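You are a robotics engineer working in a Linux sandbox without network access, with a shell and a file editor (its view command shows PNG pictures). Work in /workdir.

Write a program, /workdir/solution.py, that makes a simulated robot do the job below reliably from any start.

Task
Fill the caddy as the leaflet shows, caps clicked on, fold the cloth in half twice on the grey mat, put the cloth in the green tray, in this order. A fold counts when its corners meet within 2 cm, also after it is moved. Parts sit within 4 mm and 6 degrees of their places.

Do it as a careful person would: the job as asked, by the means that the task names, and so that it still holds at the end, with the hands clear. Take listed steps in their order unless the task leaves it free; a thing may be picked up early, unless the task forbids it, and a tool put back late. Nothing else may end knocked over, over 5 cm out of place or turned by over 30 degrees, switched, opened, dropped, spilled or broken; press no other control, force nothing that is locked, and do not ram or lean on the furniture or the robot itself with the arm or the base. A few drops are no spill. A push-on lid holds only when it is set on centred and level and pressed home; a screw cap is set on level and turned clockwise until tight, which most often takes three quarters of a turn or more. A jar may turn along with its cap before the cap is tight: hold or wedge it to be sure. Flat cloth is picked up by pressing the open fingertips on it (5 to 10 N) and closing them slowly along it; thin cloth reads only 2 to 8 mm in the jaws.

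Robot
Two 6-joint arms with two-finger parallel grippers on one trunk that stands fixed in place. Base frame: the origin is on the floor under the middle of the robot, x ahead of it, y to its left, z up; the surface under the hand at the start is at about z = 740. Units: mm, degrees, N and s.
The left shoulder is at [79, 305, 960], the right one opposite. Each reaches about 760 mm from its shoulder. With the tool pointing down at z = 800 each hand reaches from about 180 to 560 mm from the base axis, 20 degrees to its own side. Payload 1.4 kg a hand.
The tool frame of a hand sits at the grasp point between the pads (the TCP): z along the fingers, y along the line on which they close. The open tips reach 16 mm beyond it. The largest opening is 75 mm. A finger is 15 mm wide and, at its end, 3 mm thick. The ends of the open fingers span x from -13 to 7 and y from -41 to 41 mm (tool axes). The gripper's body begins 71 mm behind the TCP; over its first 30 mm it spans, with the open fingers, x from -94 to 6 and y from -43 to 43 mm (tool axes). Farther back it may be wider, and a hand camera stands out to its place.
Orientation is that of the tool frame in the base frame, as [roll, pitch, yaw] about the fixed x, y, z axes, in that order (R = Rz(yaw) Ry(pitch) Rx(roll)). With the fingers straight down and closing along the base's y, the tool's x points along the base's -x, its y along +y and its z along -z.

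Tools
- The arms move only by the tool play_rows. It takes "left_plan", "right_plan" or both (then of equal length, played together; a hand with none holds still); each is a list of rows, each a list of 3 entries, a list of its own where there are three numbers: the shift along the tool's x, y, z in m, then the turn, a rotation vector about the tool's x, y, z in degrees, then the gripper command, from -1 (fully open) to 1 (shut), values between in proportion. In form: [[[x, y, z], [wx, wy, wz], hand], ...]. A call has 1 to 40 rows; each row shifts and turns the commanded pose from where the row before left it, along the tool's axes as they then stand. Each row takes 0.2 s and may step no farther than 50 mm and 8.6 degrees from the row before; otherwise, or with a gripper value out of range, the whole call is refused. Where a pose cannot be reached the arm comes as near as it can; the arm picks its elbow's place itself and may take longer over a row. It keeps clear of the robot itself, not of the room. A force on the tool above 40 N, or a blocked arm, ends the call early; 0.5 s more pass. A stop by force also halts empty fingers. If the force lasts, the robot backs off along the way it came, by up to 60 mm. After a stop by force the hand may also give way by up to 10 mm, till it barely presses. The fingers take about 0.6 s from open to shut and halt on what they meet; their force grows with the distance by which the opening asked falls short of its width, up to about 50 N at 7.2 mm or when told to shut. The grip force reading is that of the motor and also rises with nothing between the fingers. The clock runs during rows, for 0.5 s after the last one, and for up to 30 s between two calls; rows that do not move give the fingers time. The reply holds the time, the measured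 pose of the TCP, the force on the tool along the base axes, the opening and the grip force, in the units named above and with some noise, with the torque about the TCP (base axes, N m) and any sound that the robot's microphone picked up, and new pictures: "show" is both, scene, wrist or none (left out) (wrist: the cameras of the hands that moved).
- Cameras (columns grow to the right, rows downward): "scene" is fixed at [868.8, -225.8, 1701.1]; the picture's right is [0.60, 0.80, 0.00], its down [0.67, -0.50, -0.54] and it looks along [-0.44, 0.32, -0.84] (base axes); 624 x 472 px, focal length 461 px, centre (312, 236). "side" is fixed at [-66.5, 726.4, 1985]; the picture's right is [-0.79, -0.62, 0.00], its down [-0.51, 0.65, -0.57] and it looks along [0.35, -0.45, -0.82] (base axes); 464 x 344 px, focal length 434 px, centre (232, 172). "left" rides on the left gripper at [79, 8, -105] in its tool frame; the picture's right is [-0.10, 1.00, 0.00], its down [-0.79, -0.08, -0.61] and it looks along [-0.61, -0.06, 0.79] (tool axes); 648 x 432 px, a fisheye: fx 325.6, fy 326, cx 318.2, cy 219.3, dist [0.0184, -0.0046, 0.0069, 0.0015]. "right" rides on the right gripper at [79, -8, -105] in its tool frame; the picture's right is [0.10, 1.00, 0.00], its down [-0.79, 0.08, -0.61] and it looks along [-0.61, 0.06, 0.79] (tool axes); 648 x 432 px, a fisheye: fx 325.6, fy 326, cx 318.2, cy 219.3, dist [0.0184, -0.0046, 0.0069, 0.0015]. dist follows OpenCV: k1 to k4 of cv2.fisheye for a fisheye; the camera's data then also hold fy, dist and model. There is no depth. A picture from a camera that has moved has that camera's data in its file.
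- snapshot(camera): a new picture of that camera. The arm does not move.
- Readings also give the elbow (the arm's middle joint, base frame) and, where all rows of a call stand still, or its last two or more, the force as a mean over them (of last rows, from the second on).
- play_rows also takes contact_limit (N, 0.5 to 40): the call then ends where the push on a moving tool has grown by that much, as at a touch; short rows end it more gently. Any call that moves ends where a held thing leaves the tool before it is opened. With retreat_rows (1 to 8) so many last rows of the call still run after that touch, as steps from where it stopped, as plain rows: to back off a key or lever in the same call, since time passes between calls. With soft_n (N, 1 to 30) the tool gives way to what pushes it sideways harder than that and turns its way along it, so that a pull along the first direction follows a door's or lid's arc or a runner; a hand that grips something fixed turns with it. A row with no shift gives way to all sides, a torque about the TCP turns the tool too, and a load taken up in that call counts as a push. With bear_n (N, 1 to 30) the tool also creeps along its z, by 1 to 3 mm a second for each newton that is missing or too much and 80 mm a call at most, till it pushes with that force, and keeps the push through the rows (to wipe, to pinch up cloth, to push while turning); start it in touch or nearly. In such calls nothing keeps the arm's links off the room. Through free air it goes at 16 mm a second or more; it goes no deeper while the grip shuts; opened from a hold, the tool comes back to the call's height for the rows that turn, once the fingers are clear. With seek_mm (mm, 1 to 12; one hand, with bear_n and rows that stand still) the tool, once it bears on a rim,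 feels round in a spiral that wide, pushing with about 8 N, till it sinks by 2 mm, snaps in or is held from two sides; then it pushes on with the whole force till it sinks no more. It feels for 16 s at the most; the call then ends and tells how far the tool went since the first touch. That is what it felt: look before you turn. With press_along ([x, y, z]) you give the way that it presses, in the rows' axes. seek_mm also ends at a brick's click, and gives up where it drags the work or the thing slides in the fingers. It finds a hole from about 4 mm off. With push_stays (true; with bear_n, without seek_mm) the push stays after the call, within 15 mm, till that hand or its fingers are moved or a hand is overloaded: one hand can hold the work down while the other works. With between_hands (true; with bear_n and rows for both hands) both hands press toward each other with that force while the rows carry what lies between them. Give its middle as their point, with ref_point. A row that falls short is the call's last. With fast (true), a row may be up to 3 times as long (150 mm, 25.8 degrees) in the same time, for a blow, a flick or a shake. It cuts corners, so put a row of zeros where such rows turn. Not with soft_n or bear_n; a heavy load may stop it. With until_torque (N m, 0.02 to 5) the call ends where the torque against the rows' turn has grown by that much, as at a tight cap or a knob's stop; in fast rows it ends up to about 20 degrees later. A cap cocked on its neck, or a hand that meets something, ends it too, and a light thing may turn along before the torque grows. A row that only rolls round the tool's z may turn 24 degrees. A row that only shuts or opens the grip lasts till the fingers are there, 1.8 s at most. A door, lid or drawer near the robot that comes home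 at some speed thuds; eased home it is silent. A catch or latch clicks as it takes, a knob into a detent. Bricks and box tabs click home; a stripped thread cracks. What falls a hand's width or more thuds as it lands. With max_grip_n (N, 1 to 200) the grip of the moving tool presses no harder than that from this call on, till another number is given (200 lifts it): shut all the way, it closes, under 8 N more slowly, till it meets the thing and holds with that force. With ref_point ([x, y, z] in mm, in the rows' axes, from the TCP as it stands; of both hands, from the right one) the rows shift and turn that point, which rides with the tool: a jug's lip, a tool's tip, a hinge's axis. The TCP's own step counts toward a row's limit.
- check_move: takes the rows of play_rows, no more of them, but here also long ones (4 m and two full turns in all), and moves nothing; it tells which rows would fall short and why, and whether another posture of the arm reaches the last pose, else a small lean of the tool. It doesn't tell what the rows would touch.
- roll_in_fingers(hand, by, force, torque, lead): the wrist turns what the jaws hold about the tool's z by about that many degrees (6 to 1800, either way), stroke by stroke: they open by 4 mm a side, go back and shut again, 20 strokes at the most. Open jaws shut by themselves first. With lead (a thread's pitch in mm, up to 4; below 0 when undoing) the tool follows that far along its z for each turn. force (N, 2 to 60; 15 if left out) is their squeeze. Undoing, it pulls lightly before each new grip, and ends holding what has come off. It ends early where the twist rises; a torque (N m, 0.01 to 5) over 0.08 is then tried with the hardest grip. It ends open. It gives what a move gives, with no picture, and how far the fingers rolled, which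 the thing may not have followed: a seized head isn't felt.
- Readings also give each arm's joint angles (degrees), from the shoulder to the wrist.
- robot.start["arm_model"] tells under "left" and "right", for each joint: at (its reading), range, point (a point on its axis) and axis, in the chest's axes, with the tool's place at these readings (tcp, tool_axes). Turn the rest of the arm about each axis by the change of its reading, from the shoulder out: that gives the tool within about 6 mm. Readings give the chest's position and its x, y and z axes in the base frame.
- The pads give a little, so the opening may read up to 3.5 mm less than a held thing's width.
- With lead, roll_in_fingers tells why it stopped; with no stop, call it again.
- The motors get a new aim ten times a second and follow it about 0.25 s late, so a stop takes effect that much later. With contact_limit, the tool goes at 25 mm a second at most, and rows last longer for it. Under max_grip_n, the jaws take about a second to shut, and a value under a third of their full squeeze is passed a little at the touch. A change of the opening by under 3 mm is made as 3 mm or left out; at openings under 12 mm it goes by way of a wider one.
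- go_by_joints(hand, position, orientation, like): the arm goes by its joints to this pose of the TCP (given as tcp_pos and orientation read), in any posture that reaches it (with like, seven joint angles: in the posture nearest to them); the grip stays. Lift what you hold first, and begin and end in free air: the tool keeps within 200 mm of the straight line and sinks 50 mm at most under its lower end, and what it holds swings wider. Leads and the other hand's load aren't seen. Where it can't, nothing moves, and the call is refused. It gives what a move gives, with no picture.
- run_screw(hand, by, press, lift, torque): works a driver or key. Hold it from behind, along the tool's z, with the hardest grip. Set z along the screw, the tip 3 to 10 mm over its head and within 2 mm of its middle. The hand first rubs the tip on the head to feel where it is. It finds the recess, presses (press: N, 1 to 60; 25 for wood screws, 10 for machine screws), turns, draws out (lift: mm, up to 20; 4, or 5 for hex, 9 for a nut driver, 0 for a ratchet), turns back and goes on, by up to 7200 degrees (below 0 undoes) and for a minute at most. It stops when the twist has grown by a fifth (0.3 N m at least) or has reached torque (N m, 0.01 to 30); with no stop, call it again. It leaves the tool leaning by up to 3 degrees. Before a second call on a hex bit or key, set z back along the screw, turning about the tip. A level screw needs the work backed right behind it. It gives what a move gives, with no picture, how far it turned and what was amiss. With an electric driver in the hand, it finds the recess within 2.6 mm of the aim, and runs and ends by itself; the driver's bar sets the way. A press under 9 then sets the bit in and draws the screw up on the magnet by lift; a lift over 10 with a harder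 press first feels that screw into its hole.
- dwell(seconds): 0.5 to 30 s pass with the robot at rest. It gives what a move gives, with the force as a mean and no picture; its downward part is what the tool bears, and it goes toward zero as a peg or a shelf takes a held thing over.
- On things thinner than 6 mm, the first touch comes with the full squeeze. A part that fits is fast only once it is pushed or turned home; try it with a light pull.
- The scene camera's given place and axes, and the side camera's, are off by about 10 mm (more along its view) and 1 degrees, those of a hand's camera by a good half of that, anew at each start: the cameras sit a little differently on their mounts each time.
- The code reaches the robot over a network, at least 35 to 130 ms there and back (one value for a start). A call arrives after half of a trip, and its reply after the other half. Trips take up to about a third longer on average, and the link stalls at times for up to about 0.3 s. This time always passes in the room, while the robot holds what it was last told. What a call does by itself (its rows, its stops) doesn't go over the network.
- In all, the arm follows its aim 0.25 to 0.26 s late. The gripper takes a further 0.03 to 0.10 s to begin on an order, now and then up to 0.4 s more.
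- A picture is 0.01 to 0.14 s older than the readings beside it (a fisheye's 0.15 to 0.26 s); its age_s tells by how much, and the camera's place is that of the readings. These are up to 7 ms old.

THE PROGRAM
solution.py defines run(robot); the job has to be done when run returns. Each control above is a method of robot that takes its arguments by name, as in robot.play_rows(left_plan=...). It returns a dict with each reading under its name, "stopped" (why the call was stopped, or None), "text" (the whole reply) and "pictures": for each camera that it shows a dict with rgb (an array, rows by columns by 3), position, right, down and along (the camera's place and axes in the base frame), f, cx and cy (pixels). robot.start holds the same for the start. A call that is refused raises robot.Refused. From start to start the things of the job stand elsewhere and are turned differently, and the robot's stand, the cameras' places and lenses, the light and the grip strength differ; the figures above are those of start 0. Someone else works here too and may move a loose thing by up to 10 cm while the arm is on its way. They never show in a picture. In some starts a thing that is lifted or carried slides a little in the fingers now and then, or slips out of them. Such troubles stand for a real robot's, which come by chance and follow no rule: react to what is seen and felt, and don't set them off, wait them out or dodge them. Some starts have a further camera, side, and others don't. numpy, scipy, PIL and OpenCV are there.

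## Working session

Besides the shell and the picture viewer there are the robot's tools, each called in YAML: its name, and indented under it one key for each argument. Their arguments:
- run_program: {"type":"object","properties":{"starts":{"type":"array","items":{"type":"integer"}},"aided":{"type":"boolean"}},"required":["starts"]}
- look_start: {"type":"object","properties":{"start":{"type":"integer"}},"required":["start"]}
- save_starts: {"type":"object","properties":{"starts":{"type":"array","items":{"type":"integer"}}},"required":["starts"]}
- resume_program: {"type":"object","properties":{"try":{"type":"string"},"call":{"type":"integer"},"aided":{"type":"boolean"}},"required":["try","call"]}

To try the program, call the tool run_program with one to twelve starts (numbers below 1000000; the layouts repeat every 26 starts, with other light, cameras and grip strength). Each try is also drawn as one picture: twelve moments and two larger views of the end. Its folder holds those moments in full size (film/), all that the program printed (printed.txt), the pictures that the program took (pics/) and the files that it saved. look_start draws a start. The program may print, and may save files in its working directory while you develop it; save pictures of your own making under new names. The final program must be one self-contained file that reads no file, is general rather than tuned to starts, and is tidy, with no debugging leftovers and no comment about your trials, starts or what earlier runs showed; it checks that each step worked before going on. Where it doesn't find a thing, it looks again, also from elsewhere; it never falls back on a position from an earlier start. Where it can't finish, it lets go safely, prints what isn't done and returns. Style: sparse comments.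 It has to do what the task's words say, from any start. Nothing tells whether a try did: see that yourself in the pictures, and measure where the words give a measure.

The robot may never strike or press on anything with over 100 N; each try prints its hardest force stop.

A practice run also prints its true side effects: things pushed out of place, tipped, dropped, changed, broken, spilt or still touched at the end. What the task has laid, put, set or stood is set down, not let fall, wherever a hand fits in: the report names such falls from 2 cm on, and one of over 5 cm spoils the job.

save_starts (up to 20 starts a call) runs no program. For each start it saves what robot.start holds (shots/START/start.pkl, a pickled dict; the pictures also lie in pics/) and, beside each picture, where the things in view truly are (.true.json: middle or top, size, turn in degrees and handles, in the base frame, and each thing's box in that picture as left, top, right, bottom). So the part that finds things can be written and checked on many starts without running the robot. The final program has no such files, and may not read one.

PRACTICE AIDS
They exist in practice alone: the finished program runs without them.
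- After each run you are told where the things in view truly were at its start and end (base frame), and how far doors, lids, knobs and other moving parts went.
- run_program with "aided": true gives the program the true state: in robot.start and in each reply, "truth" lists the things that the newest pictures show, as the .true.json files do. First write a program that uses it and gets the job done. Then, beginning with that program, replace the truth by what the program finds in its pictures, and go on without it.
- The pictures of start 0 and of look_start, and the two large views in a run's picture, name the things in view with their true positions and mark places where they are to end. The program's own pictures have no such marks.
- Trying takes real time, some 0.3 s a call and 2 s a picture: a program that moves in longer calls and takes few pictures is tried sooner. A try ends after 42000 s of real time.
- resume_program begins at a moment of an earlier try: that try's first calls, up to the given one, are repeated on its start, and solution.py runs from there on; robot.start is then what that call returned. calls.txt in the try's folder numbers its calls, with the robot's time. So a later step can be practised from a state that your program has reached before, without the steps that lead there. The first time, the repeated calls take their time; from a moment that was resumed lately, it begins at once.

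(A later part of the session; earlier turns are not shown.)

run_program:
  starts: [0,2,3,4,5,12,14,18]
  aided: true

```text
start 0: the program ran to its end; ended at 309 s after 143 calls; force stops 0; side effects: none; picture: runs/128_start0/film.png
truly, at the start (base frame, mm): marker caddy middle [598.0, 318.0, 764.0], turned 62.0 degrees; black marker middle [373.0, 447.0, 755.0], turned -90.0 degrees; blue marker middle [373.0, 535.0, 755.0], turned -90.0 degrees; red marker middle [373.0, 405.0, 755.0], turned -90.0 degrees; green marker middle [373.0, 491.0, 755.0], turned -90.0 degrees; board eraser middle [590.0, 507.0, 755.0], turned 161.0 degrees; board spray bottle middle [312.0, 299.0, 798.0], turned 27.0 degrees; black marker cap middle [473.0, 379.0, 750.0], turned 96.0 degrees; blue marker cap middle [448.0, 322.0, 750.0], turned 25.0 degrees; red marker cap middle [458.0, 271.0, 750.0], turned -10.0 degrees; green marker cap middle [359.0, 366.0, 750.0], turned -173.0 degrees; cloth middle [445.0, 37.0, 744.0], its own corners [[273.0, 169.0, 741.0], [312.0, -134.0, 743.0], [617.0, -90.0, 743.0], [580.0, 196.0, 743.0]], 99% lying open; grey mat top [484.0, 45.0, 742.0], turned -90.0 degrees; tray top [589.0, -276.0, 744.0], turned -92.0 degrees
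truly, at the end (base frame, mm): marker caddy middle [598.0, 318.0, 764.0], turned 62.0 degrees; black marker middle [373.0, 447.0, 755.0], turned -90.0 degrees; blue marker middle [373.0, 535.0, 755.0], turned -90.0 degrees; red marker middle [373.0, 405.0, 755.0], turned -90.0 degrees; green marker middle [373.0, 491.0, 755.0], turned -90.0 degrees; board eraser middle [590.0, 507.0, 755.0], turned 161.0 degrees; board spray bottle middle [643.0, 363.0, 805.0], turned -65.0 degrees; black marker cap middle [473.0, 379.0, 750.0], turned 96.0 degrees; blue marker cap middle [448.0, 322.0, 750.0], turned 25.0 degrees; red marker cap middle [458.0, 271.0, 750.0], turned -10.0 degrees; green marker cap middle [359.0, 366.0, 750.0], turned -173.0 degrees; cloth middle [589.0, -286.0, 755.0], its own corners [[682.0, -184.0, 754.0], [672.0, -203.0, 748.0], [667.0, -211.0, 745.0], [509.0, -383.0, 767.0]], 30% lying open; grey mat top [484.0, 45.0, 742.0], turned -90.0 degrees; tray top [589.0, -276.0, 744.0], turned -92.0 degrees
calls 143 real 572

start 2: the program ran to its end; ended at 379 s after 183 calls; force stops 0; side effects: wb cloth is still touched; picture: runs/128_start2/film.png
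truly, at the start (base frame, mm): marker caddy middle [621.0, 293.0, 763.0], turned 115.0 degrees; black marker middle [373.0, 397.0, 755.0], turned -90.0 degrees; blue marker middle [373.0, 485.0, 755.0], turned -90.0 degrees; red marker middle [373.0, 355.0, 755.0], turned -90.0 degrees; green marker middle [373.0, 441.0, 755.0], turned -90.0 degrees; board eraser middle [516.0, 470.0, 755.0], turned 110.0 degrees; board spray bottle middle [448.0, 219.0, 798.0], turned 57.0 degrees; black marker cap middle [411.0, 278.0, 750.0], turned 159.0 degrees; blue marker cap middle [315.0, 304.0, 750.0], turned 10.0 degrees; red marker cap middle [389.0, 217.0, 750.0], turned 65.0 degrees; green marker cap middle [287.0, 60.0, 751.0], turned -91.0 degrees; cloth middle [471.0, -35.0, 744.0], its own corners [[303.0, 101.0, 743.0], [333.0, -202.0, 743.0], [639.0, -167.0, 743.0], [611.0, 120.0, 743.0]], 99% lying open; grey mat top [484.0, -5.0, 742.0], turned -90.0 degrees; tray top [602.0, -321.0, 744.0], turned -103.0 degrees
truly, at the end (base frame, mm): marker caddy middle [621.0, 293.0, 763.0], turned 115.0 degrees; black marker middle [373.0, 397.0, 755.0], turned -90.0 degrees; blue marker middle [373.0, 485.0, 755.0], turned -90.0 degrees; red marker middle [373.0, 355.0, 755.0], turned -90.0 degrees; green marker middle [373.0, 441.0, 755.0], turned -90.0 degrees; board eraser middle [516.0, 470.0, 755.0], turned 110.0 degrees; board spray bottle middle [611.0, 358.0, 804.0], turned 67.0 degrees; black marker cap middle [411.0, 278.0, 750.0], turned 159.0 degrees; blue marker cap middle [315.0, 304.0, 750.0], turned 10.0 degrees; red marker cap middle [389.0, 217.0, 750.0], turned 65.0 degrees; green marker cap middle [288.0, 55.0, 751.0], turned -77.0 degrees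; cloth middle [444.0, -91.0, 759.0], its own corners [[527.0, -140.0, 794.0], [518.0, -76.0, 754.0], [511.0, -133.0, 743.0], [489.0, -113.0, 794.0]], 23% lying open; grey mat top [484.0, -5.0, 742.0], turned -90.0 degrees; tray top [602.0, -321.0, 744.0], turned -103.0 degrees; green tray middle [602.0, -321.0, 755.0], turned -103.0 degrees; blue charging module middle [559.0, -490.0, 762.0], turned -87.0 degrees
calls 183 real 674

start 3: the program ran to its end; ended at 290 s after 130 calls; force stops 0; side effects: none; picture: runs/128_start3/film.png
truly, at the start (base frame, mm): marker caddy middle [557.0, 248.0, 763.0], turned -171.0 degrees; black marker middle [373.0, 397.0, 755.0], turned -90.0 degrees; blue marker middle [373.0, 485.0, 755.0], turned -90.0 degrees; red marker middle [373.0, 355.0, 755.0], turned -90.0 degrees; green marker middle [373.0, 441.0, 755.0], turned -90.0 degrees; board eraser middle [669.0, 444.0, 755.0], turned 115.0 degrees; board spray bottle middle [512.0, 400.0, 798.0], turned -144.0 degrees; black marker cap middle [531.0, 483.0, 750.0], turned 92.0 degrees; blue marker cap middle [363.0, 272.0, 750.0], turned -70.0 degrees; red marker cap middle [464.0, 522.0, 750.0], turned -166.0 degrees; green marker cap middle [273.0, 469.0, 750.0], turned 80.0 degrees; cloth middle [473.0, -29.0, 744.0], its own corners [[293.0, 92.0, 743.0], [351.0, -208.0, 743.0], [652.0, -145.0, 743.0], [598.0, 139.0, 743.0]], 99% lying open; grey mat top [484.0, -5.0, 742.0], turned -90.0 degrees; tray top [680.0, -327.0, 744.0], turned -90.0 degrees
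truly, at the end (base frame, mm): marker caddy middle [557.0, 248.0, 763.0], turned -171.0 degrees; black marker middle [373.0, 397.0, 755.0], turned -90.0 degrees; blue marker middle [373.0, 485.0, 755.0], turned -90.0 degrees; red marker middle [373.0, 355.0, 755.0], turned -90.0 degrees; green marker middle [373.0, 441.0, 755.0], turned -90.0 degrees; board eraser middle [669.0, 444.0, 755.0], turned 115.0 degrees; board spray bottle middle [512.0, 400.0, 798.0], turned -144.0 degrees; black marker cap middle [531.0, 483.0, 750.0], turned 92.0 degrees; blue marker cap middle [363.0, 272.0, 750.0], turned -70.0 degrees; red marker cap middle [464.0, 522.0, 750.0], turned -166.0 degrees; green marker cap middle [273.0, 469.0, 750.0], turned 80.0 degrees; cloth middle [670.0, -337.0, 758.0], its own corners [[759.0, -405.0, 751.0], [733.0, -380.0, 747.0], [733.0, -396.0, 745.0], [755.0, -388.0, 750.0]], 22% lying open; grey mat top [484.0, -5.0, 742.0], turned -90.0 degrees; tray top [671.0, -328.0, 744.0], turned -91.0 degrees
calls 130 real 566

start 4: the program ran to its end; ended at 394 s after 161 calls; force stops 0; side effects: none; picture: runs/128_start4/film.png
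truly, at the start (base frame, mm): marker caddy middle [601.0, 348.0, 763.0], turned 131.0 degrees; black marker middle [373.0, 447.0, 755.0], turned -90.0 degrees; blue marker middle [373.0, 535.0, 755.0], turned -90.0 degrees; red marker middle [373.0, 405.0, 755.0], turned -90.0 degrees; green marker middle [373.0, 491.0, 755.0], turned -90.0 degrees; board eraser middle [580.0, 525.0, 755.0], turned 60.0 degrees; board spray bottle middle [388.0, 284.0, 798.0], turned -156.0 degrees; black marker cap middle [320.0, 331.0, 750.0], turned -85.0 degrees; blue marker cap middle [431.0, 357.0, 750.0], turned -128.0 degrees; red marker cap middle [476.0, 251.0, 751.0], turned 85.0 degrees; green marker cap middle [487.0, 554.0, 750.0], turned 136.0 degrees; cloth middle [511.0, 55.0, 744.0], its own corners [[341.0, 189.0, 743.0], [376.0, -115.0, 743.0], [681.0, -74.0, 743.0], [648.0, 213.0, 743.0]], 99% lying open; grey mat top [484.0, 45.0, 742.0], turned -90.0 degrees; tray top [662.0, -274.0, 744.0], turned -88.0 degrees
truly, at the end (base frame, mm): marker caddy middle [601.0, 348.0, 763.0], turned 131.0 degrees; black marker middle [373.0, 447.0, 755.0], turned -90.0 degrees; blue marker middle [373.0, 535.0, 755.0], turned -90.0 degrees; red marker middle [373.0, 405.0, 755.0], turned -90.0 degrees; green marker middle [373.0, 491.0, 755.0], turned -90.0 degrees; board eraser middle [580.0, 525.0, 755.0], turned 60.0 degrees; board spray bottle middle [574.0, 407.0, 804.0], turned -105.0 degrees; black marker cap middle [320.0, 331.0, 750.0], turned -85.0 degrees; blue marker cap middle [431.0, 357.0, 750.0], turned -128.0 degrees; red marker cap middle [476.0, 251.0, 751.0], turned 85.0 degrees; green marker cap middle [487.0, 554.0, 750.0], turned 136.0 degrees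; cloth middle [673.0, -276.0, 757.0], its own corners [[751.0, -358.0, 745.0], [741.0, -326.0, 749.0], [740.0, -332.0, 745.0], [734.0, -346.0, 767.0]], 24% lying open; grey mat top [484.0, 45.0, 742.0], turned -90.0 degrees; tray top [656.0, -276.0, 744.0], turned -91.0 degrees
calls 161 real 652

start 5: the program ran to its end; ended at 253 s after 117 calls; force stops 0; side effects: none; picture: runs/128_start5/film.png
truly, at the start (base frame, mm): marker caddy middle [531.0, 163.0, 764.0], turned -99.0 degrees; black marker middle [323.0, 297.0, 755.0], turned -90.0 degrees; blue marker middle [323.0, 385.0, 755.0], turned -90.0 degrees; red marker middle [323.0, 255.0, 755.0], turned -90.0 degrees; green marker middle [323.0, 341.0, 755.0], turned -90.0 degrees; board eraser middle [517.0, 336.0, 755.0], turned -20.0 degrees; board spray bottle middle [419.0, 202.0, 798.0], turned -156.0 degrees; black marker cap middle [343.0, 101.0, 751.0], turned 99.0 degrees; blue marker cap middle [231.0, 158.0, 750.0], turned -84.0 degrees; red marker cap middle [426.0, 338.0, 750.0], turned -93.0 degrees; green marker cap middle [353.0, 176.0, 750.0], turned -27.0 degrees; cloth middle [416.0, -91.0, 744.0], its own corners [[245.0, 42.0, 743.0], [282.0, -262.0, 743.0], [587.0, -219.0, 743.0], [552.0, 67.0, 746.0]], 99% lying open; grey mat top [434.0, -105.0, 742.0], turned -90.0 degrees; tray top [625.0, -400.0, 744.0], turned -85.0 degrees
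truly, at the end (base frame, mm): marker caddy middle [531.0, 163.0, 764.0], turned -99.0 degrees; black marker middle [323.0, 297.0, 755.0], turned -90.0 degrees; blue marker middle [323.0, 385.0, 755.0], turned -90.0 degrees; red marker middle [323.0, 255.0, 755.0], turned -90.0 degrees; green marker middle [323.0, 341.0, 755.0], turned -90.0 degrees; board eraser middle [517.0, 336.0, 755.0], turned -20.0 degrees; board spray bottle middle [419.0, 202.0, 798.0], turned -156.0 degrees; black marker cap middle [343.0, 101.0, 751.0], turned 99.0 degrees; blue marker cap middle [231.0, 158.0, 750.0], turned -84.0 degrees; red marker cap middle [426.0, 338.0, 750.0], turned -93.0 degrees; green marker cap middle [353.0, 176.0, 750.0], turned -27.0 degrees; cloth middle [619.0, -406.0, 754.0], its own corners [[708.0, -436.0, 756.0], [696.0, -463.0, 758.0], [698.0, -466.0, 749.0], [694.0, -451.0, 758.0]], 24% lying open; grey mat top [434.0, -105.0, 742.0], turned -90.0 degrees; tray top [625.0, -400.0, 744.0], turned -85.0 degrees
calls 117 real 523

start 12: the program ran to its end; ended at 458 s after 211 calls; force stops 0; side effects: none; picture: runs/128_start12/film.png
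truly, at the start (base frame, mm): marker caddy middle [571.0, 362.0, 763.0], turned -6.0 degrees; black marker middle [423.0, 497.0, 755.0], turned -90.0 degrees; blue marker middle [423.0, 585.0, 755.0], turned -90.0 degrees; red marker middle [423.0, 455.0, 755.0], turned -90.0 degrees; green marker middle [423.0, 541.0, 755.0], turned -90.0 degrees; board eraser middle [563.0, 501.0, 755.0], turned -7.0 degrees; board spray bottle middle [325.0, 233.0, 798.0], turned 72.0 degrees; black marker cap middle [327.0, 352.0, 750.0], turned 163.0 degrees; blue marker cap middle [429.0, 307.0, 750.0], turned -158.0 degrees; red marker cap middle [325.0, 452.0, 750.0], turned -124.0 degrees; green marker cap middle [723.0, 469.0, 750.0], turned -174.0 degrees; cloth middle [534.0, 95.0, 744.0], its own corners [[363.0, 227.0, 743.0], [400.0, -76.0, 743.0], [705.0, -32.0, 743.0], [670.0, 253.0, 743.0]], 99% lying open; grey mat top [534.0, 95.0, 742.0], turned -90.0 degrees; tray top [695.0, -223.0, 744.0], turned -107.0 degrees
truly, at the end (base frame, mm): marker caddy middle [571.0, 362.0, 763.0], turned -6.0 degrees; black marker middle [423.0, 497.0, 755.0], turned -90.0 degrees; blue marker middle [423.0, 585.0, 755.0], turned -90.0 degrees; red marker middle [423.0, 455.0, 755.0], turned -90.0 degrees; green marker middle [423.0, 541.0, 755.0], turned -90.0 degrees; board eraser middle [563.0, 501.0, 755.0], turned -7.0 degrees; board spray bottle middle [628.0, 337.0, 804.0], turned 19.0 degrees; black marker cap middle [327.0, 352.0, 750.0], turned 163.0 degrees; blue marker cap middle [429.0, 307.0, 750.0], turned -158.0 degrees; red marker cap middle [325.0, 452.0, 750.0], turned -124.0 degrees; green marker cap middle [723.0, 469.0, 750.0], turned -174.0 degrees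; cloth middle [617.0, -223.0, 759.0], its own corners [[761.0, -174.0, 750.0], [613.0, -309.0, 759.0], [521.0, -185.0, 742.0], [730.0, -189.0, 745.0]], 28% lying open; grey mat top [534.0, 95.0, 742.0], turned -90.0 degrees; tray top [666.0, -235.0, 744.0], turned -109.0 degrees; green tray middle [666.0, -235.0, 755.0], turned -109.0 degrees; blue charging module middle [609.0, -390.0, 762.0], turned -87.0 degrees
calls 211 real 722

start 14: the program ran to its end; ended at 350 s after 157 calls; force stops 0; side effects: none; picture: runs/128_start14/film.png
truly, at the start (base frame, mm): marker caddy middle [522.0, 297.0, 763.0], turned -86.0 degrees; black marker middle [373.0, 347.0, 755.0], turned -90.0 degrees; blue marker middle [373.0, 435.0, 755.0], turned -90.0 degrees; red marker middle [373.0, 305.0, 755.0], turned -90.0 degrees; green marker middle [373.0, 391.0, 755.0], turned -90.0 degrees; board eraser middle [652.0, 215.0, 755.0], turned -85.0 degrees; board spray bottle middle [535.0, 440.0, 798.0], turned 80.0 degrees; black marker cap middle [367.0, 246.0, 750.0], turned -37.0 degrees; blue marker cap middle [290.0, 194.0, 750.0], turned 41.0 degrees; red marker cap middle [377.0, 160.0, 750.0], turned 153.0 degrees; green marker cap middle [428.0, 218.0, 750.0], turned -153.0 degrees; cloth middle [520.0, -78.0, 744.0], its own corners [[362.0, 70.0, 743.0], [370.0, -235.0, 743.0], [678.0, -221.0, 743.0], [671.0, 67.0, 743.0]], 99% lying open; grey mat top [484.0, -55.0, 742.0], turned -90.0 degrees; tray top [715.0, -398.0, 744.0], turned -92.0 degrees
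truly, at the end (base frame, mm): marker caddy middle [522.0, 297.0, 763.0], turned -86.0 degrees; black marker middle [373.0, 347.0, 755.0], turned -90.0 degrees; blue marker middle [373.0, 435.0, 755.0], turned -90.0 degrees; red marker middle [373.0, 305.0, 755.0], turned -90.0 degrees; green marker middle [373.0, 391.0, 755.0], turned -90.0 degrees; board eraser middle [652.0, 215.0, 755.0], turned -85.0 degrees; board spray bottle middle [535.0, 440.0, 798.0], turned 80.0 degrees; black marker cap middle [367.0, 246.0, 750.0], turned -37.0 degrees; blue marker cap middle [290.0, 194.0, 750.0], turned 41.0 degrees; red marker cap middle [377.0, 160.0, 750.0], turned 153.0 degrees; green marker cap middle [428.0, 218.0, 750.0], turned -153.0 degrees; cloth middle [673.0, -414.0, 754.0], its own corners [[761.0, -473.0, 755.0], [742.0, -479.0, 753.0], [751.0, -469.0, 747.0], [758.0, -459.0, 748.0]], 22% lying open; grey mat top [484.0, -55.0, 742.0], turned -90.0 degrees; tray top [694.0, -396.0, 744.0], turned -92.0 degrees; green tray middle [694.0, -396.0, 755.0], turned -92.0 degrees; blue charging module middle [559.0, -540.0, 762.0], turned -87.0 degrees
calls 157 real 666

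start 18: the program ran to its end; ended at 433 s after 197 calls; force stops 0; side effects: none; picture: runs/128_start18/film.png
truly, at the start (base frame, mm): marker caddy middle [691.0, 256.0, 763.0], turned 2.0 degrees; black marker middle [473.0, 397.0, 755.0], turned -90.0 degrees; blue marker middle [473.0, 485.0, 755.0], turned -90.0 degrees; red marker middle [473.0, 355.0, 755.0], turned -90.0 degrees; green marker middle [473.0, 441.0, 755.0], turned -90.0 degrees; board eraser middle [718.0, 420.0, 755.0], turned 51.0 degrees; board spray bottle middle [516.0, 222.0, 798.0], turned 91.0 degrees; black marker cap middle [392.0, 222.0, 750.0], turned -145.0 degrees; blue marker cap middle [440.0, 222.0, 750.0], turned -79.0 degrees; red marker cap middle [358.0, 466.0, 750.0], turned -42.0 degrees; green marker cap middle [533.0, 302.0, 750.0], turned -52.0 degrees; cloth middle [584.0, -5.0, 744.0], its own corners [[413.0, 127.0, 743.0], [450.0, -176.0, 743.0], [755.0, -132.0, 743.0], [720.0, 153.0, 743.0]], 99% lying open; grey mat top [584.0, -5.0, 742.0], turned -90.0 degrees; tray top [759.0, -339.0, 744.0], turned -96.0 degrees
truly, at the end (base frame, mm): marker caddy middle [691.0, 256.0, 763.0], turned 2.0 degrees; black marker middle [473.0, 397.0, 755.0], turned -90.0 degrees; blue marker middle [473.0, 485.0, 755.0], turned -90.0 degrees; red marker middle [473.0, 355.0, 755.0], turned -90.0 degrees; green marker middle [473.0, 441.0, 755.0], turned -90.0 degrees; board eraser middle [718.0, 420.0, 755.0], turned 51.0 degrees; board spray bottle middle [754.0, 237.0, 804.0], turned 87.0 degrees; black marker cap middle [392.0, 222.0, 750.0], turned -145.0 degrees; blue marker cap middle [440.0, 222.0, 750.0], turned -79.0 degrees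; red marker cap middle [358.0, 466.0, 750.0], turned -42.0 degrees; green marker cap middle [533.0, 302.0, 750.0], turned -52.0 degrees; cloth middle [725.0, -337.0, 750.0], its own corners [[814.0, -271.0, 752.0], [815.0, -290.0, 747.0], [804.0, -286.0, 747.0], [800.0, -283.0, 758.0]], 27% lying open; grey mat top [584.0, -5.0, 742.0], turned -90.0 degrees; tray top [727.0, -344.0, 744.0], turned -97.0 degrees; green tray middle [727.0, -344.0, 755.0], turned -97.0 degrees; blue charging module middle [659.0, -490.0, 762.0], turned -87.0 degrees
calls 197 real 711
```

```bash
cd /workdir && ./cy.sh 128
```

```text
0: l7/1.9 r2/1.9 F1 -5,-5,2|-5,9,10 l9/2.5 F2 10,-14,0|3,9,1|-8,6,16 S31 t43 r9/3.8 l52 d262 f268 STOW 27,-15,9|8,-5,3|-172,158,22 S264 t43
2: l18/0.0 r4/2.6 l18/2.6 l18/2.6 F1 -12,-5,28|2,55,11 l9/4.2 l9/2.6 F2 24,-6,16|7,59,11|-1,2,24 S67 t55 r15/1.3 l76 STUCK missed
3: l4/1.7 r4/2.2 F1 -6,-9,12|-6,4,2 l9/2.8 F2 15,-12,0|2,9,1|1,-4,7 S25 t26 r9/4.5 l38 d38 f41 STOW 25,-11,6|2,16,2|23,6,5 S36 t47
4: l2/1.5 r1/2.5 F1 -7,-9,11|-9,3,10 l11/3.4 F2 8,-7,0|5,11,2|-9,5,16 S26 t24 r9/4.2 l37 d37 f35 STOW 11,-26,0|1,6,4|-6,-14,22 S34 t47
5: l8/3.0 r4/2.8 F1 2,-10,12|-7,6,11 r9/3.0 F2 2,3,4|-3,1,3|-13,5,8 S16 t26 r9/3.0 l11 d11 f23 STOW 14,28,7|-2,3,9|-2,15,9 S32 t49
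12: l2/1.6 r2/1.6 F1 -10,-6,11|-10,8,3 l9/2.3 F2 14,-17,0|-2,5,2|11,0,5 S27 t22 r23/3.5 l35 STUCK the tray could not be slid along
14: l2/2.2 r3/2.5 F1 -6,-8,2|-7,2,11 l9/2.2 F2 10,-13,0|1,2,2|-6,6,9 S26 t33 r9/2.6 l26 d30 f24 STUCK the tray could not be slid along
18: l2/1.9 r2/1.9 F1 -6,-11,12|-15,4,11 l14/3.7 F2 10,-3,0|-5,-5,3|-8,5,17 S26 t30 r11/5.2 l23 d27 f22 STUCK the tray could not be slid along
```

```bash
cd /workdir && cat tr.py tz.py; grep -A12 "^FOLD_ONCE" runs/128_start3/out.txt | cut -c1-150
```

```text
import sys,off,numpy as np
np.set_printoptions(precision=0,suppress=True,linewidth=200)
side=sys.argv[2]; lo,hi=map(int,sys.argv[3:5])
for n,name,kw,r in off.load('runs/%s/log.pkl'%sys.argv[1]):
    if lo<=n<=hi and name!='snapshot':
        c=[t for t in r.get('truth') or [] if t['name']=='cloth']
        print(n,np.array(r[side+'_tcp_pos']),np.array(r[side+'_orientation']),r[side+'_grip_width'],*(np.array(c[0]['own_corners'])-[0,0,742] if c else []))
# tz.py RUN : heights of the own corners whenever they change while low
import sys;from off import *
last=None
for n,name,kw,r in load(f'runs/{sys.argv[1]}/log.pkl'):
    for t in r.get('truth') or []:
        if t['name']=='cloth':
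            C=np.array(t['own_corners']);z=(C[:2,2]-742).round()
            if last is None or (np.abs(z-last).max()>=2): print(n,'t%.0f'%r.get('clock',0),z.astype(int),end='; ');last=z
FOLD_ONCE     53 c3    5, 143,  1|   -6,  -9, 12|   -6,   4,  2| 295 308 top 13 44.0 44.0 
checkpoint 53 fold-once
end left      56 c3    5, 143,  1|   -6,  -9, 12|   -6,   4,  2| 295 308 top 13 40.9 44.0 err 2.3,-0.2
     pinch left tilt 9 z -0.1 2.5 -> 2.0 inner slid -0.9 opening 2.8
raised        67 c3  -50,  94, 43|    3,  -4,  4|   -1,  12,  2| 247 263 top 47 2.8 44.0 
   blue 0.00 21
   inset -21 27
laid27        71 c3  -39,-149, 16|  -15,  22, 20|    1,  11,  2|  -20,  15, 15| SPREAD 33 xy 27 top 28 2.5 44.0 
combed        74 c3  -20,-167, 10|   14, -11,  0|    1,   9,  2|   -1,  -3,  9| SPREAD 24 xy 24 top 26 41.7 44.0 
FOLD_AGAIN    79 c3  -18,-168,  8|   15, -12,  0|    2,   9,  1|    1,  -4,  7| SPREAD 25 xy 25 top 26 41.7 44.0 
checkpoint 79 fold-again
    refit tray 0.90 moved [-1.7 -0.5  2.2] err [-0.  -0.4  1.1] tilt None
   tray tilt 0 [-0.4  0.  -3.1] 3.9
```

```bash
cd /workdir && cat > tt.py <<'E'
# tt.py RUN tag.. : corners in the tool frame (x across, y along closing, z up from the fingertips) at tagged calls
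import sys,glob,re,off,numpy as np
from scipy.spatial.transform import Rotation as Ro
np.set_printoptions(precision=0,suppress=True,linewidth=200)
for d in sorted(glob.glob(f'runs/{sys.argv[1]}_start*')):
    L=open(d+'/out.txt').read().split('\n'); R={n:r for n,_,_,r in off.load(d+'/log.pkl')}; out=d[14:]+':'; n0=0
    for l in L:
        if l.startswith('restored'): n0=int(re.search(r'ck_(\d+)',l)[1])
        if l.strip().startswith('pinch'): side=l.split()[1]
        if any(l.startswith(t) for t in sys.argv[2:]) and ('SPREAD' in l or l.startswith('raised')):
            r=R[int(l.split()[1])-n0]; c=[t for t in r.get('truth') or [] if t['name']=='cloth']
            if not c: continue
            C=(np.array(c[0]['own_corners'])-r[side+'_tcp_pos'])@Ro.from_euler('xyz',r[side+'_orientation'],degrees=True).as_matrix(); C[:,2]=16-C[:,2]
            out+=' '+l[:4]+' '+' '.join('c%d(%.0f,%.0f,%.0f)'%(k,*c) for k,c in enumerate(C) if np.linalg.norm(c)<70 and (k in(0,3) or l[:4] not in('laid','rais')))
    print(out)
E
python3 tt.py 128 raised; python3 tt.py 126 raised; python3 tt.py 128 lifted
```

```text
0: rais c0(12,5,19) c3(4,4,-2)
12: rais c0(-2,0,16) c3(-1,1,6)
14: rais c0(-6,-2,6) c3(-3,-2,5)
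18: rais c0(1,-0,13) c3(-2,1,-2)
2: rais c0(-10,-1,15) rais c0(-8,-2,16) c3(0,-0,-3)
3: rais c0(-2,-2,8) c3(3,-1,4)
4: rais c0(-2,4,15) c3(6,5,-2)
5: rais c0(0,-5,15) c3(2,-5,0)
0: rais c0(8,4,14) c3(5,6,4)
12: rais c0(-1,0,4) c3(1,1,7)
14: rais c0(-9,-2,5) c3(-8,-2,3)
23: rais c0(-21,6,-9) c3(4,4,4)
3: rais c0(-2,-2,2) c3(-1,-1,1)
4: rais c0(0,4,5) c3(4,4,2)
0: lift c0(-27,5,9) c1(5,5,17) c2(-0,6,4) c3(14,10,41)
12: lift c0(-27,-3,11) c1(5,-5,-2) c2(0,-6,-4) c3(-7,-2,13)
14: lift c0(-24,-2,14) c1(1,-3,12) c2(-0,-2,2) c3(2,-3,22)
18: lift c0(-26,-3,14) c1(-9,-6,0) c2(-5,-3,9) c3(-9,-2,22)
2: lift c0(-5,-0,14) c1(42,53,-15) c2(25,-1,-31) c3(39,7,26)
3: lift c0(-37,-0,5) c1(0,-2,-1) c2(-5,-3,-3) c3(-4,-1,7)
4: lift c0(-29,-3,11) c1(-6,0,-2) c2(-8,-1,-3) c3(1,2,32)
5: lift c0(-10,-1,18) c1(-4,-3,10) c2(-4,-1,9) c3(0,-2,19)
```

```bash
cd /workdir
cp src/m_cloth.py dev/old9_cloth.txt; python3 - <<'E'
from ed import *
f='src/m_cloth.py'
sub(f,"K('hx', 3)","K('hx', -1)"); sub(f,"K('hy', 7)","K('hy', 2)"); sub(f,"K('bias', 1)","K('bias', 3)"); sub(f,"flat(-5, 4, 0, 5)","flat(-5, 6, 0, 5)")
sub(f,"DRAPE = [(240, 250), (220, 195), (165, 140), (105, 92), (45, 45), (0, 7)]","DRAPE = [(115, 245), (115, 200), (75, 170), (15, 120), (-38, 75)]")
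block(f,"    def shift_tray(",None,'''    def trailing(self, spot, way, vias):
        """Poses, so far on and up from a spot, in which the right hand lets the pack hang from its corners."""
        return [self.holding(self.right, spot + on * way + up * UP, np.cross(UP, way), pitch) for on, up, pitch in vias]

    def draping(self):
        """The way to the better of the tray's far corners, and the poses that lay the pack down from there on."""
        outward = bearing(self.tray.pose.p - SHOULDER['right'])
        askew = (bearing(self.tray.pose.R[:, 0]) - outward) % 90 - 45
        way = heading(outward + askew * .8)
        return way, self.trailing(level(self.tray.pose.p, TABLE + 4), way, [(on, up, K('pitch', 66)) for on, up in K('drape', DRAPE)])

    def stow(self):
        """The right hand lifts the pack by its four corners and lays it into the tray on its other face."""
        arm, (corner, edges) = self.right, self.stack
        out = unit(sum(edges))
        self.find(self.tray)
        self.park(self.left)
        arm.facing = -1
        way, poses = self.draping()
        log('   drape way %.0f' % bearing(way), 'tilt', *[round(slant(pose)) for pose in poses])  # dev
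        grip = lambda spot: self.posture(arm, level(spot), np.cross(UP, out), -1, [0], 8, OPEN, [40 * UP], (0, -8, 8, -16, 16))
        for _ in range(3):
            self.hover(arm, grip(corner - 20 * out), OPEN)
            view = self.look(arm)
            outmost = cloth_corner([view], corner, *edges, MAT + 4)
            self.tell('stack', None, view); log('    union', outmost if outmost is None else (outmost - corner).round()[:2])  # dev
            outmost = corner if outmost is None else outmost
            if self.straddle(arm, grip(outmost - np.clip((outmost - corner) @ out + K('deepest', 19), 21, 29) * out)):
                break
            self.carry({arm: [arm.tool()] * 4}, 5, 45)
            self.rise(arm)
            self.pat(arm, corner - 20 * out + 5 * UP)
        else:
            raise Stuck('the four corners could not be picked up')
        self.rise(arm, 38)
        self.tell('lifted', None, self.look(arm))  # dev
        if self.corners()[:, 2].min() < MAT + 12: raise Stuck('missed')  # dev
        self.carry({arm: self.trailing(level(self.tip(arm)), out, [(-30, 125, 50), (-90, 210, 66), (-110, 250, 66)])})
        self.carry({arm: poses[:1]})
        self.shot('hung')  # dev
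        self.carry({arm: poses[1:]}, 12)
        self.turned = np.array([-way, np.cross(UP, way), -UP]).T @ np.array([out, np.cross(UP, out), UP])  # dev
        self.tell('down', None, self.look(arm)); self.shot('down')  # dev
        self.carry({arm: [arm.tool()] * 5}, 5, K('wide4', 70))
        self.carry({arm: [arm.tool().shifted(15 * UP - 35 * way), arm.tool().shifted(60 * UP - 50 * way)]})
        self.tell('freed', None, self.look(arm))  # dev
        self.smooth(arm, level(self.tray.pose.p - 110 * way, TABLE + 4), -way)

    def smooth(self, arm, corner, out):
        """The fingers open inside the trough that they have pinched, and press its sides down."""
        place = lambda: self.posture(arm, level(corner - K('behind', 26) * out, TABLE + 11), np.cross(UP, out), 1, [0], width=50, also=[40 * UP],
                                     twists=(0, -8, 8, 180), skip=[self.tray])
        self.hover(arm, place().shifted(15 * UP), 30)
        view = self.look(arm)
        seen = cloth_corner([view], corner, rot(2, 45) @ out, rot(2, -45) @ out, TABLE + 12)
        self.tell('trough', seen, view); log('    seen', seen if seen is None else (seen - corner) @ rot(2, bearing(out)))  # dev
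        corner = corner if seen is None else seen
        tool = place()
        self.hover(arm, tool, 0)
        self.glide(arm, tool.shifted(5 * UP))
        self.settle(arm, (tool * Pose(TIP)).p + 3 * UP, TIP, 1.5, 2)
        self.tell('inside', None, self.look(arm))  # dev
        self.carry({arm: [arm.tool()] * 6}, 5, K('spread', 36))
        self.tell('apart', None, self.look(arm))  # dev
        self.nudge(arm, -4 * UP, TIP, free=False)
        self.play({arm: np.linspace(arm.order, self.bearing_on(arm, -4 * UP, TIP), 4)[1:]})
        self.rise(arm, 50)
        self.tell('patted', None, self.look(arm))  # dev
''')
sub('src/l_pinch.py',"range(-39, 64, 3)","range(-39, 64 + 27 * (pitch > 0), 3)")
E
sed -i "s/'lifted','down','freed','STOW'/'lifted','down','freed','apart','STOW'/" cy.sh
./var.sh 126 "[dict()]" dbg cdbg cgo; python3 t34.py "{}" "[0,3,4,5,12,14,18,1]" | sed 's/site.*gain//' | cut -c1-200
```

```text
0         tilt 27 gap 30 |        drape way 35 tilt 66 66 66 66 66stow tilt 23 gap 30 | 
3         tilt 39 gap 30 |        drape way -36 tilt 78 75 69 66 66stow tilt 24 gap 30 | 
4         tilt 30 gap 30 |        drape way 38 tilt 78 75 66 66 66stow tilt 23 gap 30 | 
5         tilt 23 gap 30 |        drape way -34 tilt 69 66 66 66 66stow tilt 23 gap 30 | 
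12         tilt 27 gap 30 |        drape way 24 tilt 87 87 69 66 66stow tilt 27 gap 30 | 
14         tilt 39 gap 30 | stow STUCK the cloth is out of reach ['holding', 'posture', 'posture'] ('right', array([ 804., -471.,  989.]), 51, -1)
18         tilt 57 gap 30 | stow STUCK the cloth is out of reach ['holding', 'posture', 'posture'] ('right', array([ 858., -281.,  989.]), 121, -1)
1         tilt 27 gap 30 | stow STUCK the cloth is out of reach ['holding', 'posture', 'posture'] ('right', array([ 747., -656.,  989.]), 54, -1)
```

resume_program:
  try: "126_start3"
  call: 78
  aided: true

```text
start 3: the program ran to its end; ended at 252 s after 40 calls; force stops 0; side effects: none; picture: runs/129_start3/film.png
truly, at the start (base frame, mm): marker caddy middle [557.0, 248.0, 763.0], turned -171.0 degrees; black marker middle [373.0, 397.0, 755.0], turned -90.0 degrees; blue marker middle [373.0, 485.0, 755.0], turned -90.0 degrees; red marker middle [373.0, 355.0, 755.0], turned -90.0 degrees; green marker middle [373.0, 441.0, 755.0], turned -90.0 degrees; board eraser middle [669.0, 444.0, 755.0], turned 115.0 degrees; board spray bottle middle [512.0, 400.0, 798.0], turned -144.0 degrees; black marker cap middle [531.0, 483.0, 750.0], turned 92.0 degrees; blue marker cap middle [363.0, 272.0, 750.0], turned -70.0 degrees; red marker cap middle [464.0, 522.0, 750.0], turned -166.0 degrees; green marker cap middle [273.0, 469.0, 750.0], turned 80.0 degrees; cloth middle [473.0, -29.0, 744.0], its own corners [[293.0, 92.0, 743.0], [351.0, -208.0, 743.0], [652.0, -145.0, 743.0], [598.0, 139.0, 743.0]], 99% lying open; grey mat top [484.0, -5.0, 742.0], turned -90.0 degrees; tray top [680.0, -327.0, 744.0], turned -90.0 degrees
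truly, at the end (base frame, mm): marker caddy middle [557.0, 248.0, 763.0], turned -171.0 degrees; black marker middle [373.0, 397.0, 755.0], turned -90.0 degrees; blue marker middle [373.0, 485.0, 755.0], turned -90.0 degrees; red marker middle [373.0, 355.0, 755.0], turned -90.0 degrees; green marker middle [373.0, 441.0, 755.0], turned -90.0 degrees; board eraser middle [669.0, 444.0, 755.0], turned 115.0 degrees; board spray bottle middle [512.0, 400.0, 798.0], turned -144.0 degrees; black marker cap middle [531.0, 483.0, 750.0], turned 92.0 degrees; blue marker cap middle [363.0, 272.0, 750.0], turned -70.0 degrees; red marker cap middle [464.0, 522.0, 750.0], turned -166.0 degrees; green marker cap middle [273.0, 469.0, 750.0], turned 80.0 degrees; cloth middle [690.0, -332.0, 754.0], its own corners [[727.0, -232.0, 746.0], [582.0, -296.0, 748.0], [605.0, -258.0, 745.0], [732.0, -238.0, 745.0]], 24% lying open; grey mat top [484.0, -5.0, 742.0], turned -90.0 degrees; tray top [680.0, -327.0, 744.0], turned -90.0 degrees
calls 118 real 143
```

resume_program:
  try: "126_start4"
  call: 130
  aided: true

```text
start 4: the program ran to its end; ended at 357 s after 40 calls; force stops 0; side effects: none; picture: runs/130_start4/film.png
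truly, at the start (base frame, mm): marker caddy middle [601.0, 348.0, 763.0], turned 131.0 degrees; black marker middle [373.0, 447.0, 755.0], turned -90.0 degrees; blue marker middle [373.0, 535.0, 755.0], turned -90.0 degrees; red marker middle [373.0, 405.0, 755.0], turned -90.0 degrees; green marker middle [373.0, 491.0, 755.0], turned -90.0 degrees; board eraser middle [580.0, 525.0, 755.0], turned 60.0 degrees; board spray bottle middle [388.0, 284.0, 798.0], turned -156.0 degrees; black marker cap middle [320.0, 331.0, 750.0], turned -85.0 degrees; blue marker cap middle [431.0, 357.0, 750.0], turned -128.0 degrees; red marker cap middle [476.0, 251.0, 751.0], turned 85.0 degrees; green marker cap middle [487.0, 554.0, 750.0], turned 136.0 degrees; cloth middle [511.0, 55.0, 744.0], its own corners [[341.0, 189.0, 743.0], [376.0, -115.0, 743.0], [681.0, -74.0, 743.0], [648.0, 213.0, 743.0]], 99% lying open; grey mat top [484.0, 45.0, 742.0], turned -90.0 degrees; tray top [662.0, -274.0, 744.0], turned -88.0 degrees
truly, at the end (base frame, mm): marker caddy middle [601.0, 348.0, 763.0], turned 131.0 degrees; black marker middle [373.0, 447.0, 755.0], turned -90.0 degrees; blue marker middle [373.0, 535.0, 755.0], turned -90.0 degrees; red marker middle [373.0, 405.0, 755.0], turned -90.0 degrees; green marker middle [373.0, 491.0, 755.0], turned -90.0 degrees; board eraser middle [580.0, 525.0, 755.0], turned 60.0 degrees; board spray bottle middle [575.0, 406.0, 804.0], turned -99.0 degrees; black marker cap middle [320.0, 331.0, 750.0], turned -85.0 degrees; blue marker cap middle [431.0, 357.0, 750.0], turned -128.0 degrees; red marker cap middle [476.0, 251.0, 751.0], turned 85.0 degrees; green marker cap middle [487.0, 554.0, 750.0], turned 136.0 degrees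; cloth middle [643.0, -286.0, 760.0], its own corners [[576.0, -352.0, 776.0], [597.0, -359.0, 752.0], [661.0, -356.0, 781.0], [573.0, -341.0, 761.0]], 17% lying open; grey mat top [484.0, 45.0, 742.0], turned -90.0 degrees; tray top [662.0, -274.0, 744.0], turned -88.0 degrees
calls 170 real 165
```

```bash
cd /workdir && for r in 129 130; do grep -E "^(stack|lifted|down|freed|trough|inside|apart|patted|STOW|STUCK|.*Error| +seen| +pinch)" runs/${r}_*/out.txt | sed 's/ c3 [^|]*|//; s/  */ /g' | cut -c1-110; done; ./cv.sh 4 '129*/v_*'
```

```text
stack 83 -3, 7, 11| -7, 4, 10| -13, 14, 14| SPREAD 24 xy 19 top 31 43.1 75.0 
 pinch right tilt 9 z -0.1 -0.8 -> -0.6 inner slid -34.2 opening 3.1
lifted 94 -16, 4, 13| 0, -1, 1| -16, 12, 9| SPREAD 22 xy 21 top 63 43.1 2.0 
down 99 60, 90, 88| 0, -1, -1| 53, 95, 89| SPREAD 142 xy 109 top 93 43.1 1.7 
freed 103 14, 125, 1| -21, -14,-22| 8, 129, 2| SPREAD 148 xy 146 top 53 43.1 69.7 
trough 106 14, 125, 1| -21, -14,-22| 8, 129, 2| SPREAD 148 xy 146 top 53 43.1 29.7 err 1.9,-2.4
 seen [-10.7 -10.8 -2. ]
inside 110 14, 125, -1| -22, -15,-23| 8, 129, 0| SPREAD 149 xy 147 top 53 43.1 0.0 
apart 112 6, -4, -1| -33, -26,-13| 158 129 top 52 43.1 36.1 
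patted 116 6, -4, -1| -36, -27, -3| 159 129 top 51 43.1 36.1 
STOW 118 6, -4, -1| -36, -27, -3| 159 129 top 51 43.1 36.1 
stack 136 5, 4, 7| 2, -1, 7| -7, 7, 10| SPREAD 14 xy 12 top 22 75.0 74.7 
 pinch right tilt 9 z -0.2 -0.9 -> -0.5 inner slid -33.3 opening 4.9
lifted 145 2, -7, 16| 0, -3,-10| -5, 4, 22| SPREAD 33 xy 13 top 78 75.0 4.9 
down 150 6, -9,-14| -7, 4, 5| 19, -24, -1| SPREAD 40 xy 39 top 109 75.0 4.6 
freed 154 62, -20, -5| 53, -22, 21| 88, -3, 8| SPREAD 88 xy 88 top 51 75.0 69.5 
trough 157 62, -20, -5| 53, -22, 21| 88, -3, 8| SPREAD 88 xy 88 top 51 75.0 29.6 err -3.3,7.4
 seen [ 0.1 -14.4 -2. ]
inside 162 75, -1, 3| 57, -12, 27| 82, 8, 17| SPREAD 84 xy 83 top 51 75.0 0.0 
apart 164 75, -10, 6| 55, -12, 35| 82, -1, 22| SPREAD 85 xy 82 top 52 75.0 35.9 
patted 168 85, -10, 5| 63, -13, 29| 89, 1, 20| SPREAD 91 xy 89 top 51 75.0 35.9 
STOW 170 85, -10, 5| 63, -13, 29| 89, 1, 20| SPREAD 91 xy 89 top 51 75.0 35.9 
```

View /workdir/tmp/a.png

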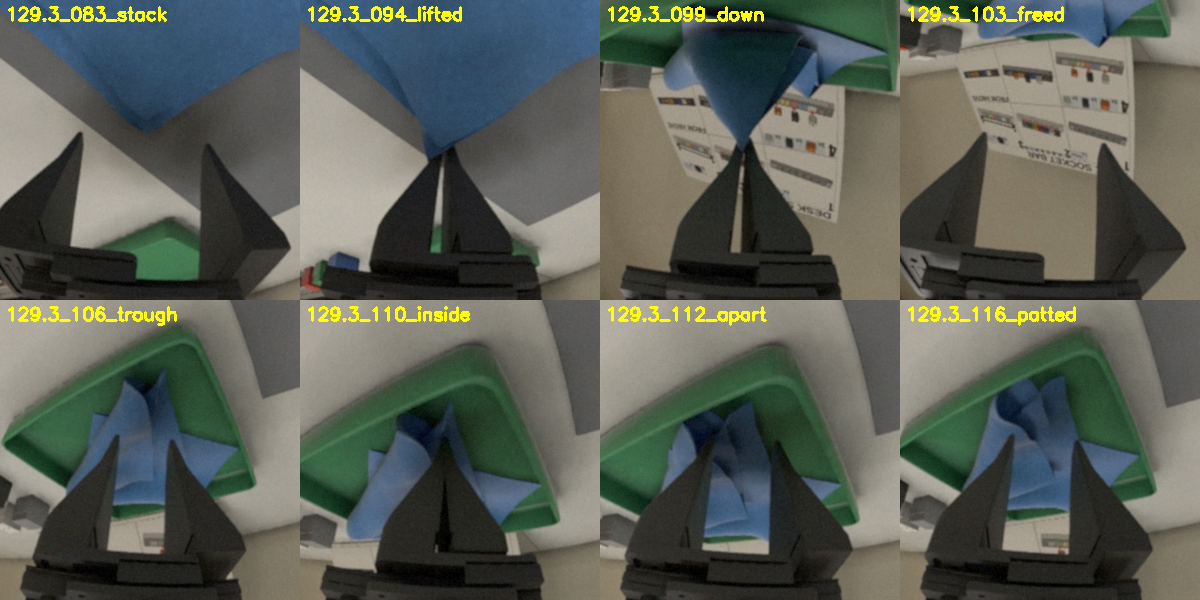

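```bash
cd /workdir && ./cv.sh 4 '130*/v_*'
```

```text
(no output)
```

View /workdir/tmp/a.png

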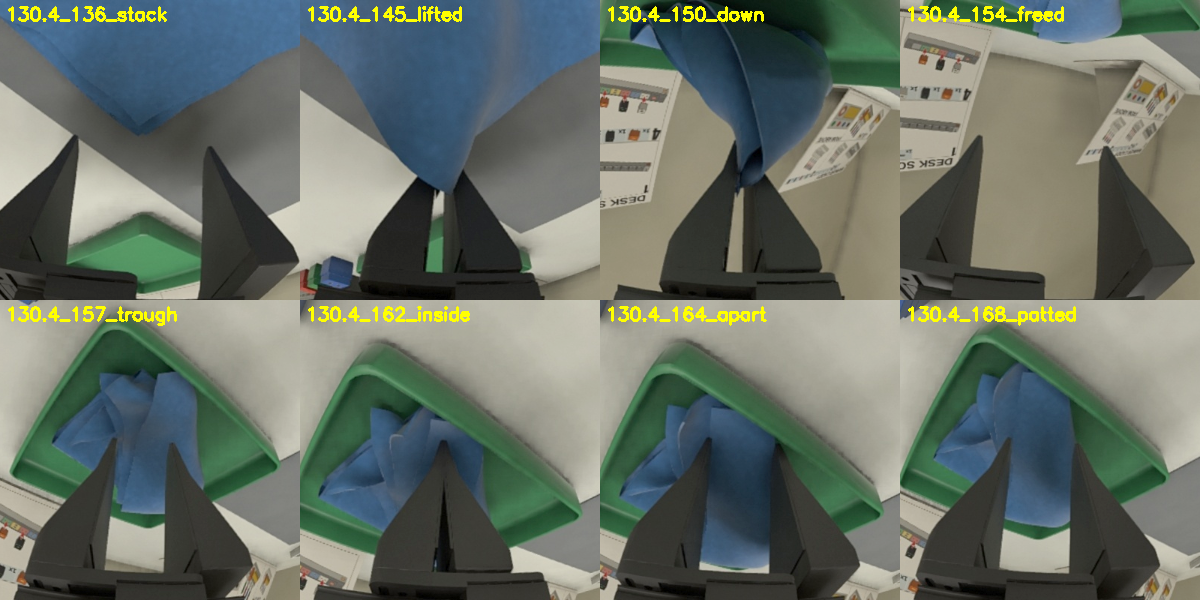

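```bash
cd /workdir && for r in 112 113 114 115 105 106; do for d in runs/${r}_*; do echo "== $d"; grep -E "^(VARIANT|\.|raised|lifted| +pinch)" $d/out.txt | sed 's/ c3 [^|]*|//; s/  */ /g' | cut -c1-100 | head -9; done; done; cat dev/pw.py | head -30
```

```text
== runs/112_start4
VARIANT {}
 pinch right tilt 3 z 0.5 16.0 -> 3.9 inner slid -6.6 opening 3.4
lifted 91 -11, 25, 48| -9, 26, 45| -13, 24, 54| SPREAD 60 xy 27 top 55 74.9 3.4 
== runs/113_start4
VARIANT {}
.touch -16 -3 0.6 10.5 # 1 1 1|-4 -5 13|1 -6 4|4 1 7 29.6
.push 1 -4 1.0 10.5 # 1 1 1|-2 -5 14|7 -10 4|16 1 7 29.8
.push 10 -6 0.8 10.4 # 11 0 1|7 -6 13|14 -12 4|25 -2 9 29.6
.pin 11 -7 2.9 4.7 # 11 0 1|11 -5 16|14 -12 7|28 -1 5 29.6
.shut 38 -6 4.2 4.3 # 8 -0 1|37 -3 21|38 -6 18|39 2 4 2.7
lifted 95 -20, 27, 45| -22, 25, 48| -27, 23, 31| SPREAD 58 xy 35 top 49 74.9 2.7 
== runs/114_start4
VARIANT {}
.touch -18 -1 0.8 14.9 # 1 1 1|-4 -5 13|1 -6 4|2 1 11 35.7
.push -5 -3 1.2 13.5 # 1 1 1|-4 -5 13|1 -6 4|7 -1 10 32.9
.push -1 -4 1.0 13.1 # 1 1 1|-3 -5 13|1 -6 4|11 -1 9 32.9
.push 2 -4 1.1 13.1 # 2 1 1|-1 -6 13|3 -7 4|15 -3 9 32.9
.pin 4 -5 0.8 6.5 # 4 1 1|2 -6 13|5 -7 4|19 -0 7 32.9
.shut 45 -3 4.2 5.8 # 13 2 1|39 -13 24|41 -9 23|43 2 18 4.4
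lifted 95 -18, 35, 49| -14, 36, 52| -26, 28, 44| SPREAD 65 xy 39 top 53 74.9 4.4 
== runs/115_start4
VARIANT {'trials': [{}, {'lean': 40, 'path': [(4, 6), (9, 15), (16, 26), (28, 36), (38, 30)]}]}
.push 6 -4 1.4 19.5 # 7 -1 1|2 -7 13|7 -7 6|6 -1 22 43.7
.lift 10 -4 7.1 25.1 # 12 0 6|8 -7 18|11 -6 13|6 -0 29 43.7
.lift 15 -4 15.1 33.1 # 16 -0 14|10 2 29|13 -8 31|11 0 38 43.7
.lift 21 -3 26.2 44.1 # 6 -1 1|21 3 41|25 -6 40|23 4 50 43.7
.lift 30 -5 36.6 54.5 # 6 -1 1|25 -5 51|29 -6 46|29 1 56 43.7
.closed 37 -5 42.7 43.9 # 6 -1 1|35 -4 54|38 -7 48|35 2 58 2.9
.up 69 -5 103.7 104.9 # 4 -1 1|65 -5 114|68 -7 108|64 1 118 2.9
.free -17 -6 68.6 87.2 # 5 -2 1|-12 -4 5|1 -5 16|1 -14 14 44.5
== runs/105_start4
VARIANT {'lean': 12}
== runs/106_start4
VARIANT {'lean': 25, 'path': [(8, -4), (14, 6), (24, 16), (36, 24), (44, 12), (44, -2)]}
def run(robot):
    robot = Rec(robot)
    try:
        pick_variant(); b = restore(Folder, robot); arm = b.right; corner, edges = b.stack; way = -unit(sum(edges))
        for trial in K('trials', [{}]):
            corner = level(b.corners()[2]); say = lambda tag: b.say(tag, arm, corner, way); log(trial)
            arm.facing, out, width, lean = trial.get('facing', -1), 14, trial.get('width', 44), trial.get('lean', 25)
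            tool = b.posture(arm, level(corner + way * (width / 2 * np.cos(np.radians(lean)) - out), MAT + width / 2 * np.sin(np.radians(lean))), way, arm.facing, [lean], width=width, also=[40 * UP])
            b.hover(arm, tool, width)
            point = fingertip(tool.R) - [0, np.sign(tool.R[:, 1] @ way) * width / 2, 0]
            b.touch(arm, tool, .6 * way - 2 * UP, point)
            for _ in range(3):
                short = 3 - (arm.tool().carry(point[None])[0] - corner) @ way
                if short > 2: b.push(arm, short * way, point, 2)
            say('push'); b.relax(arm); start = arm.tool()
            for p in trial.get('path', [(4, 6), (9, 15), (16, 26), (24, 36)]):
                b.glide(arm, start.shifted(p[0] * way + p[1] * UP), 4); say('lift')
            cv2.imwrite('v_%03d_top.jpg' % robot.n, b.look(arm).rgb[..., ::-1])
            widths = np.r_[np.linspace(arm.opening, 13, int(arm.opening / 5)), 0]; closed = arm.opening - np.r_[widths[1:], 0, 0]
            with suppress(Slipped):
                b.play({arm: arm.order + np.outer(-closed * trial.get('back', .35), b.sideways(arm, np.sign(tool.R[:, 1] @ way) * tool.R[:, 1]))}, [arm.grip] + [jaw(w) for w in widths[1:]] + [1.])
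            say('closed'); low = arm.tool(); b.glide(arm, low.shifted(60 * UP + 30 * way)); say('up')
            cv2.imwrite('v_%03d_up.jpg' % robot.n, b.look(arm).rgb[..., ::-1])
            b.glide(arm, low.shifted(-8 * way)); b.carry({arm: [low.shifted(-k * way) for k in (14, 20, 26)]}, 6, 44); b.glide(arm, low.shifted(-35 * way + 35 * UP)); say('free')
    except Exception: print(traceback.format_exc()[-300:]); log(traceback.format_exc())
```

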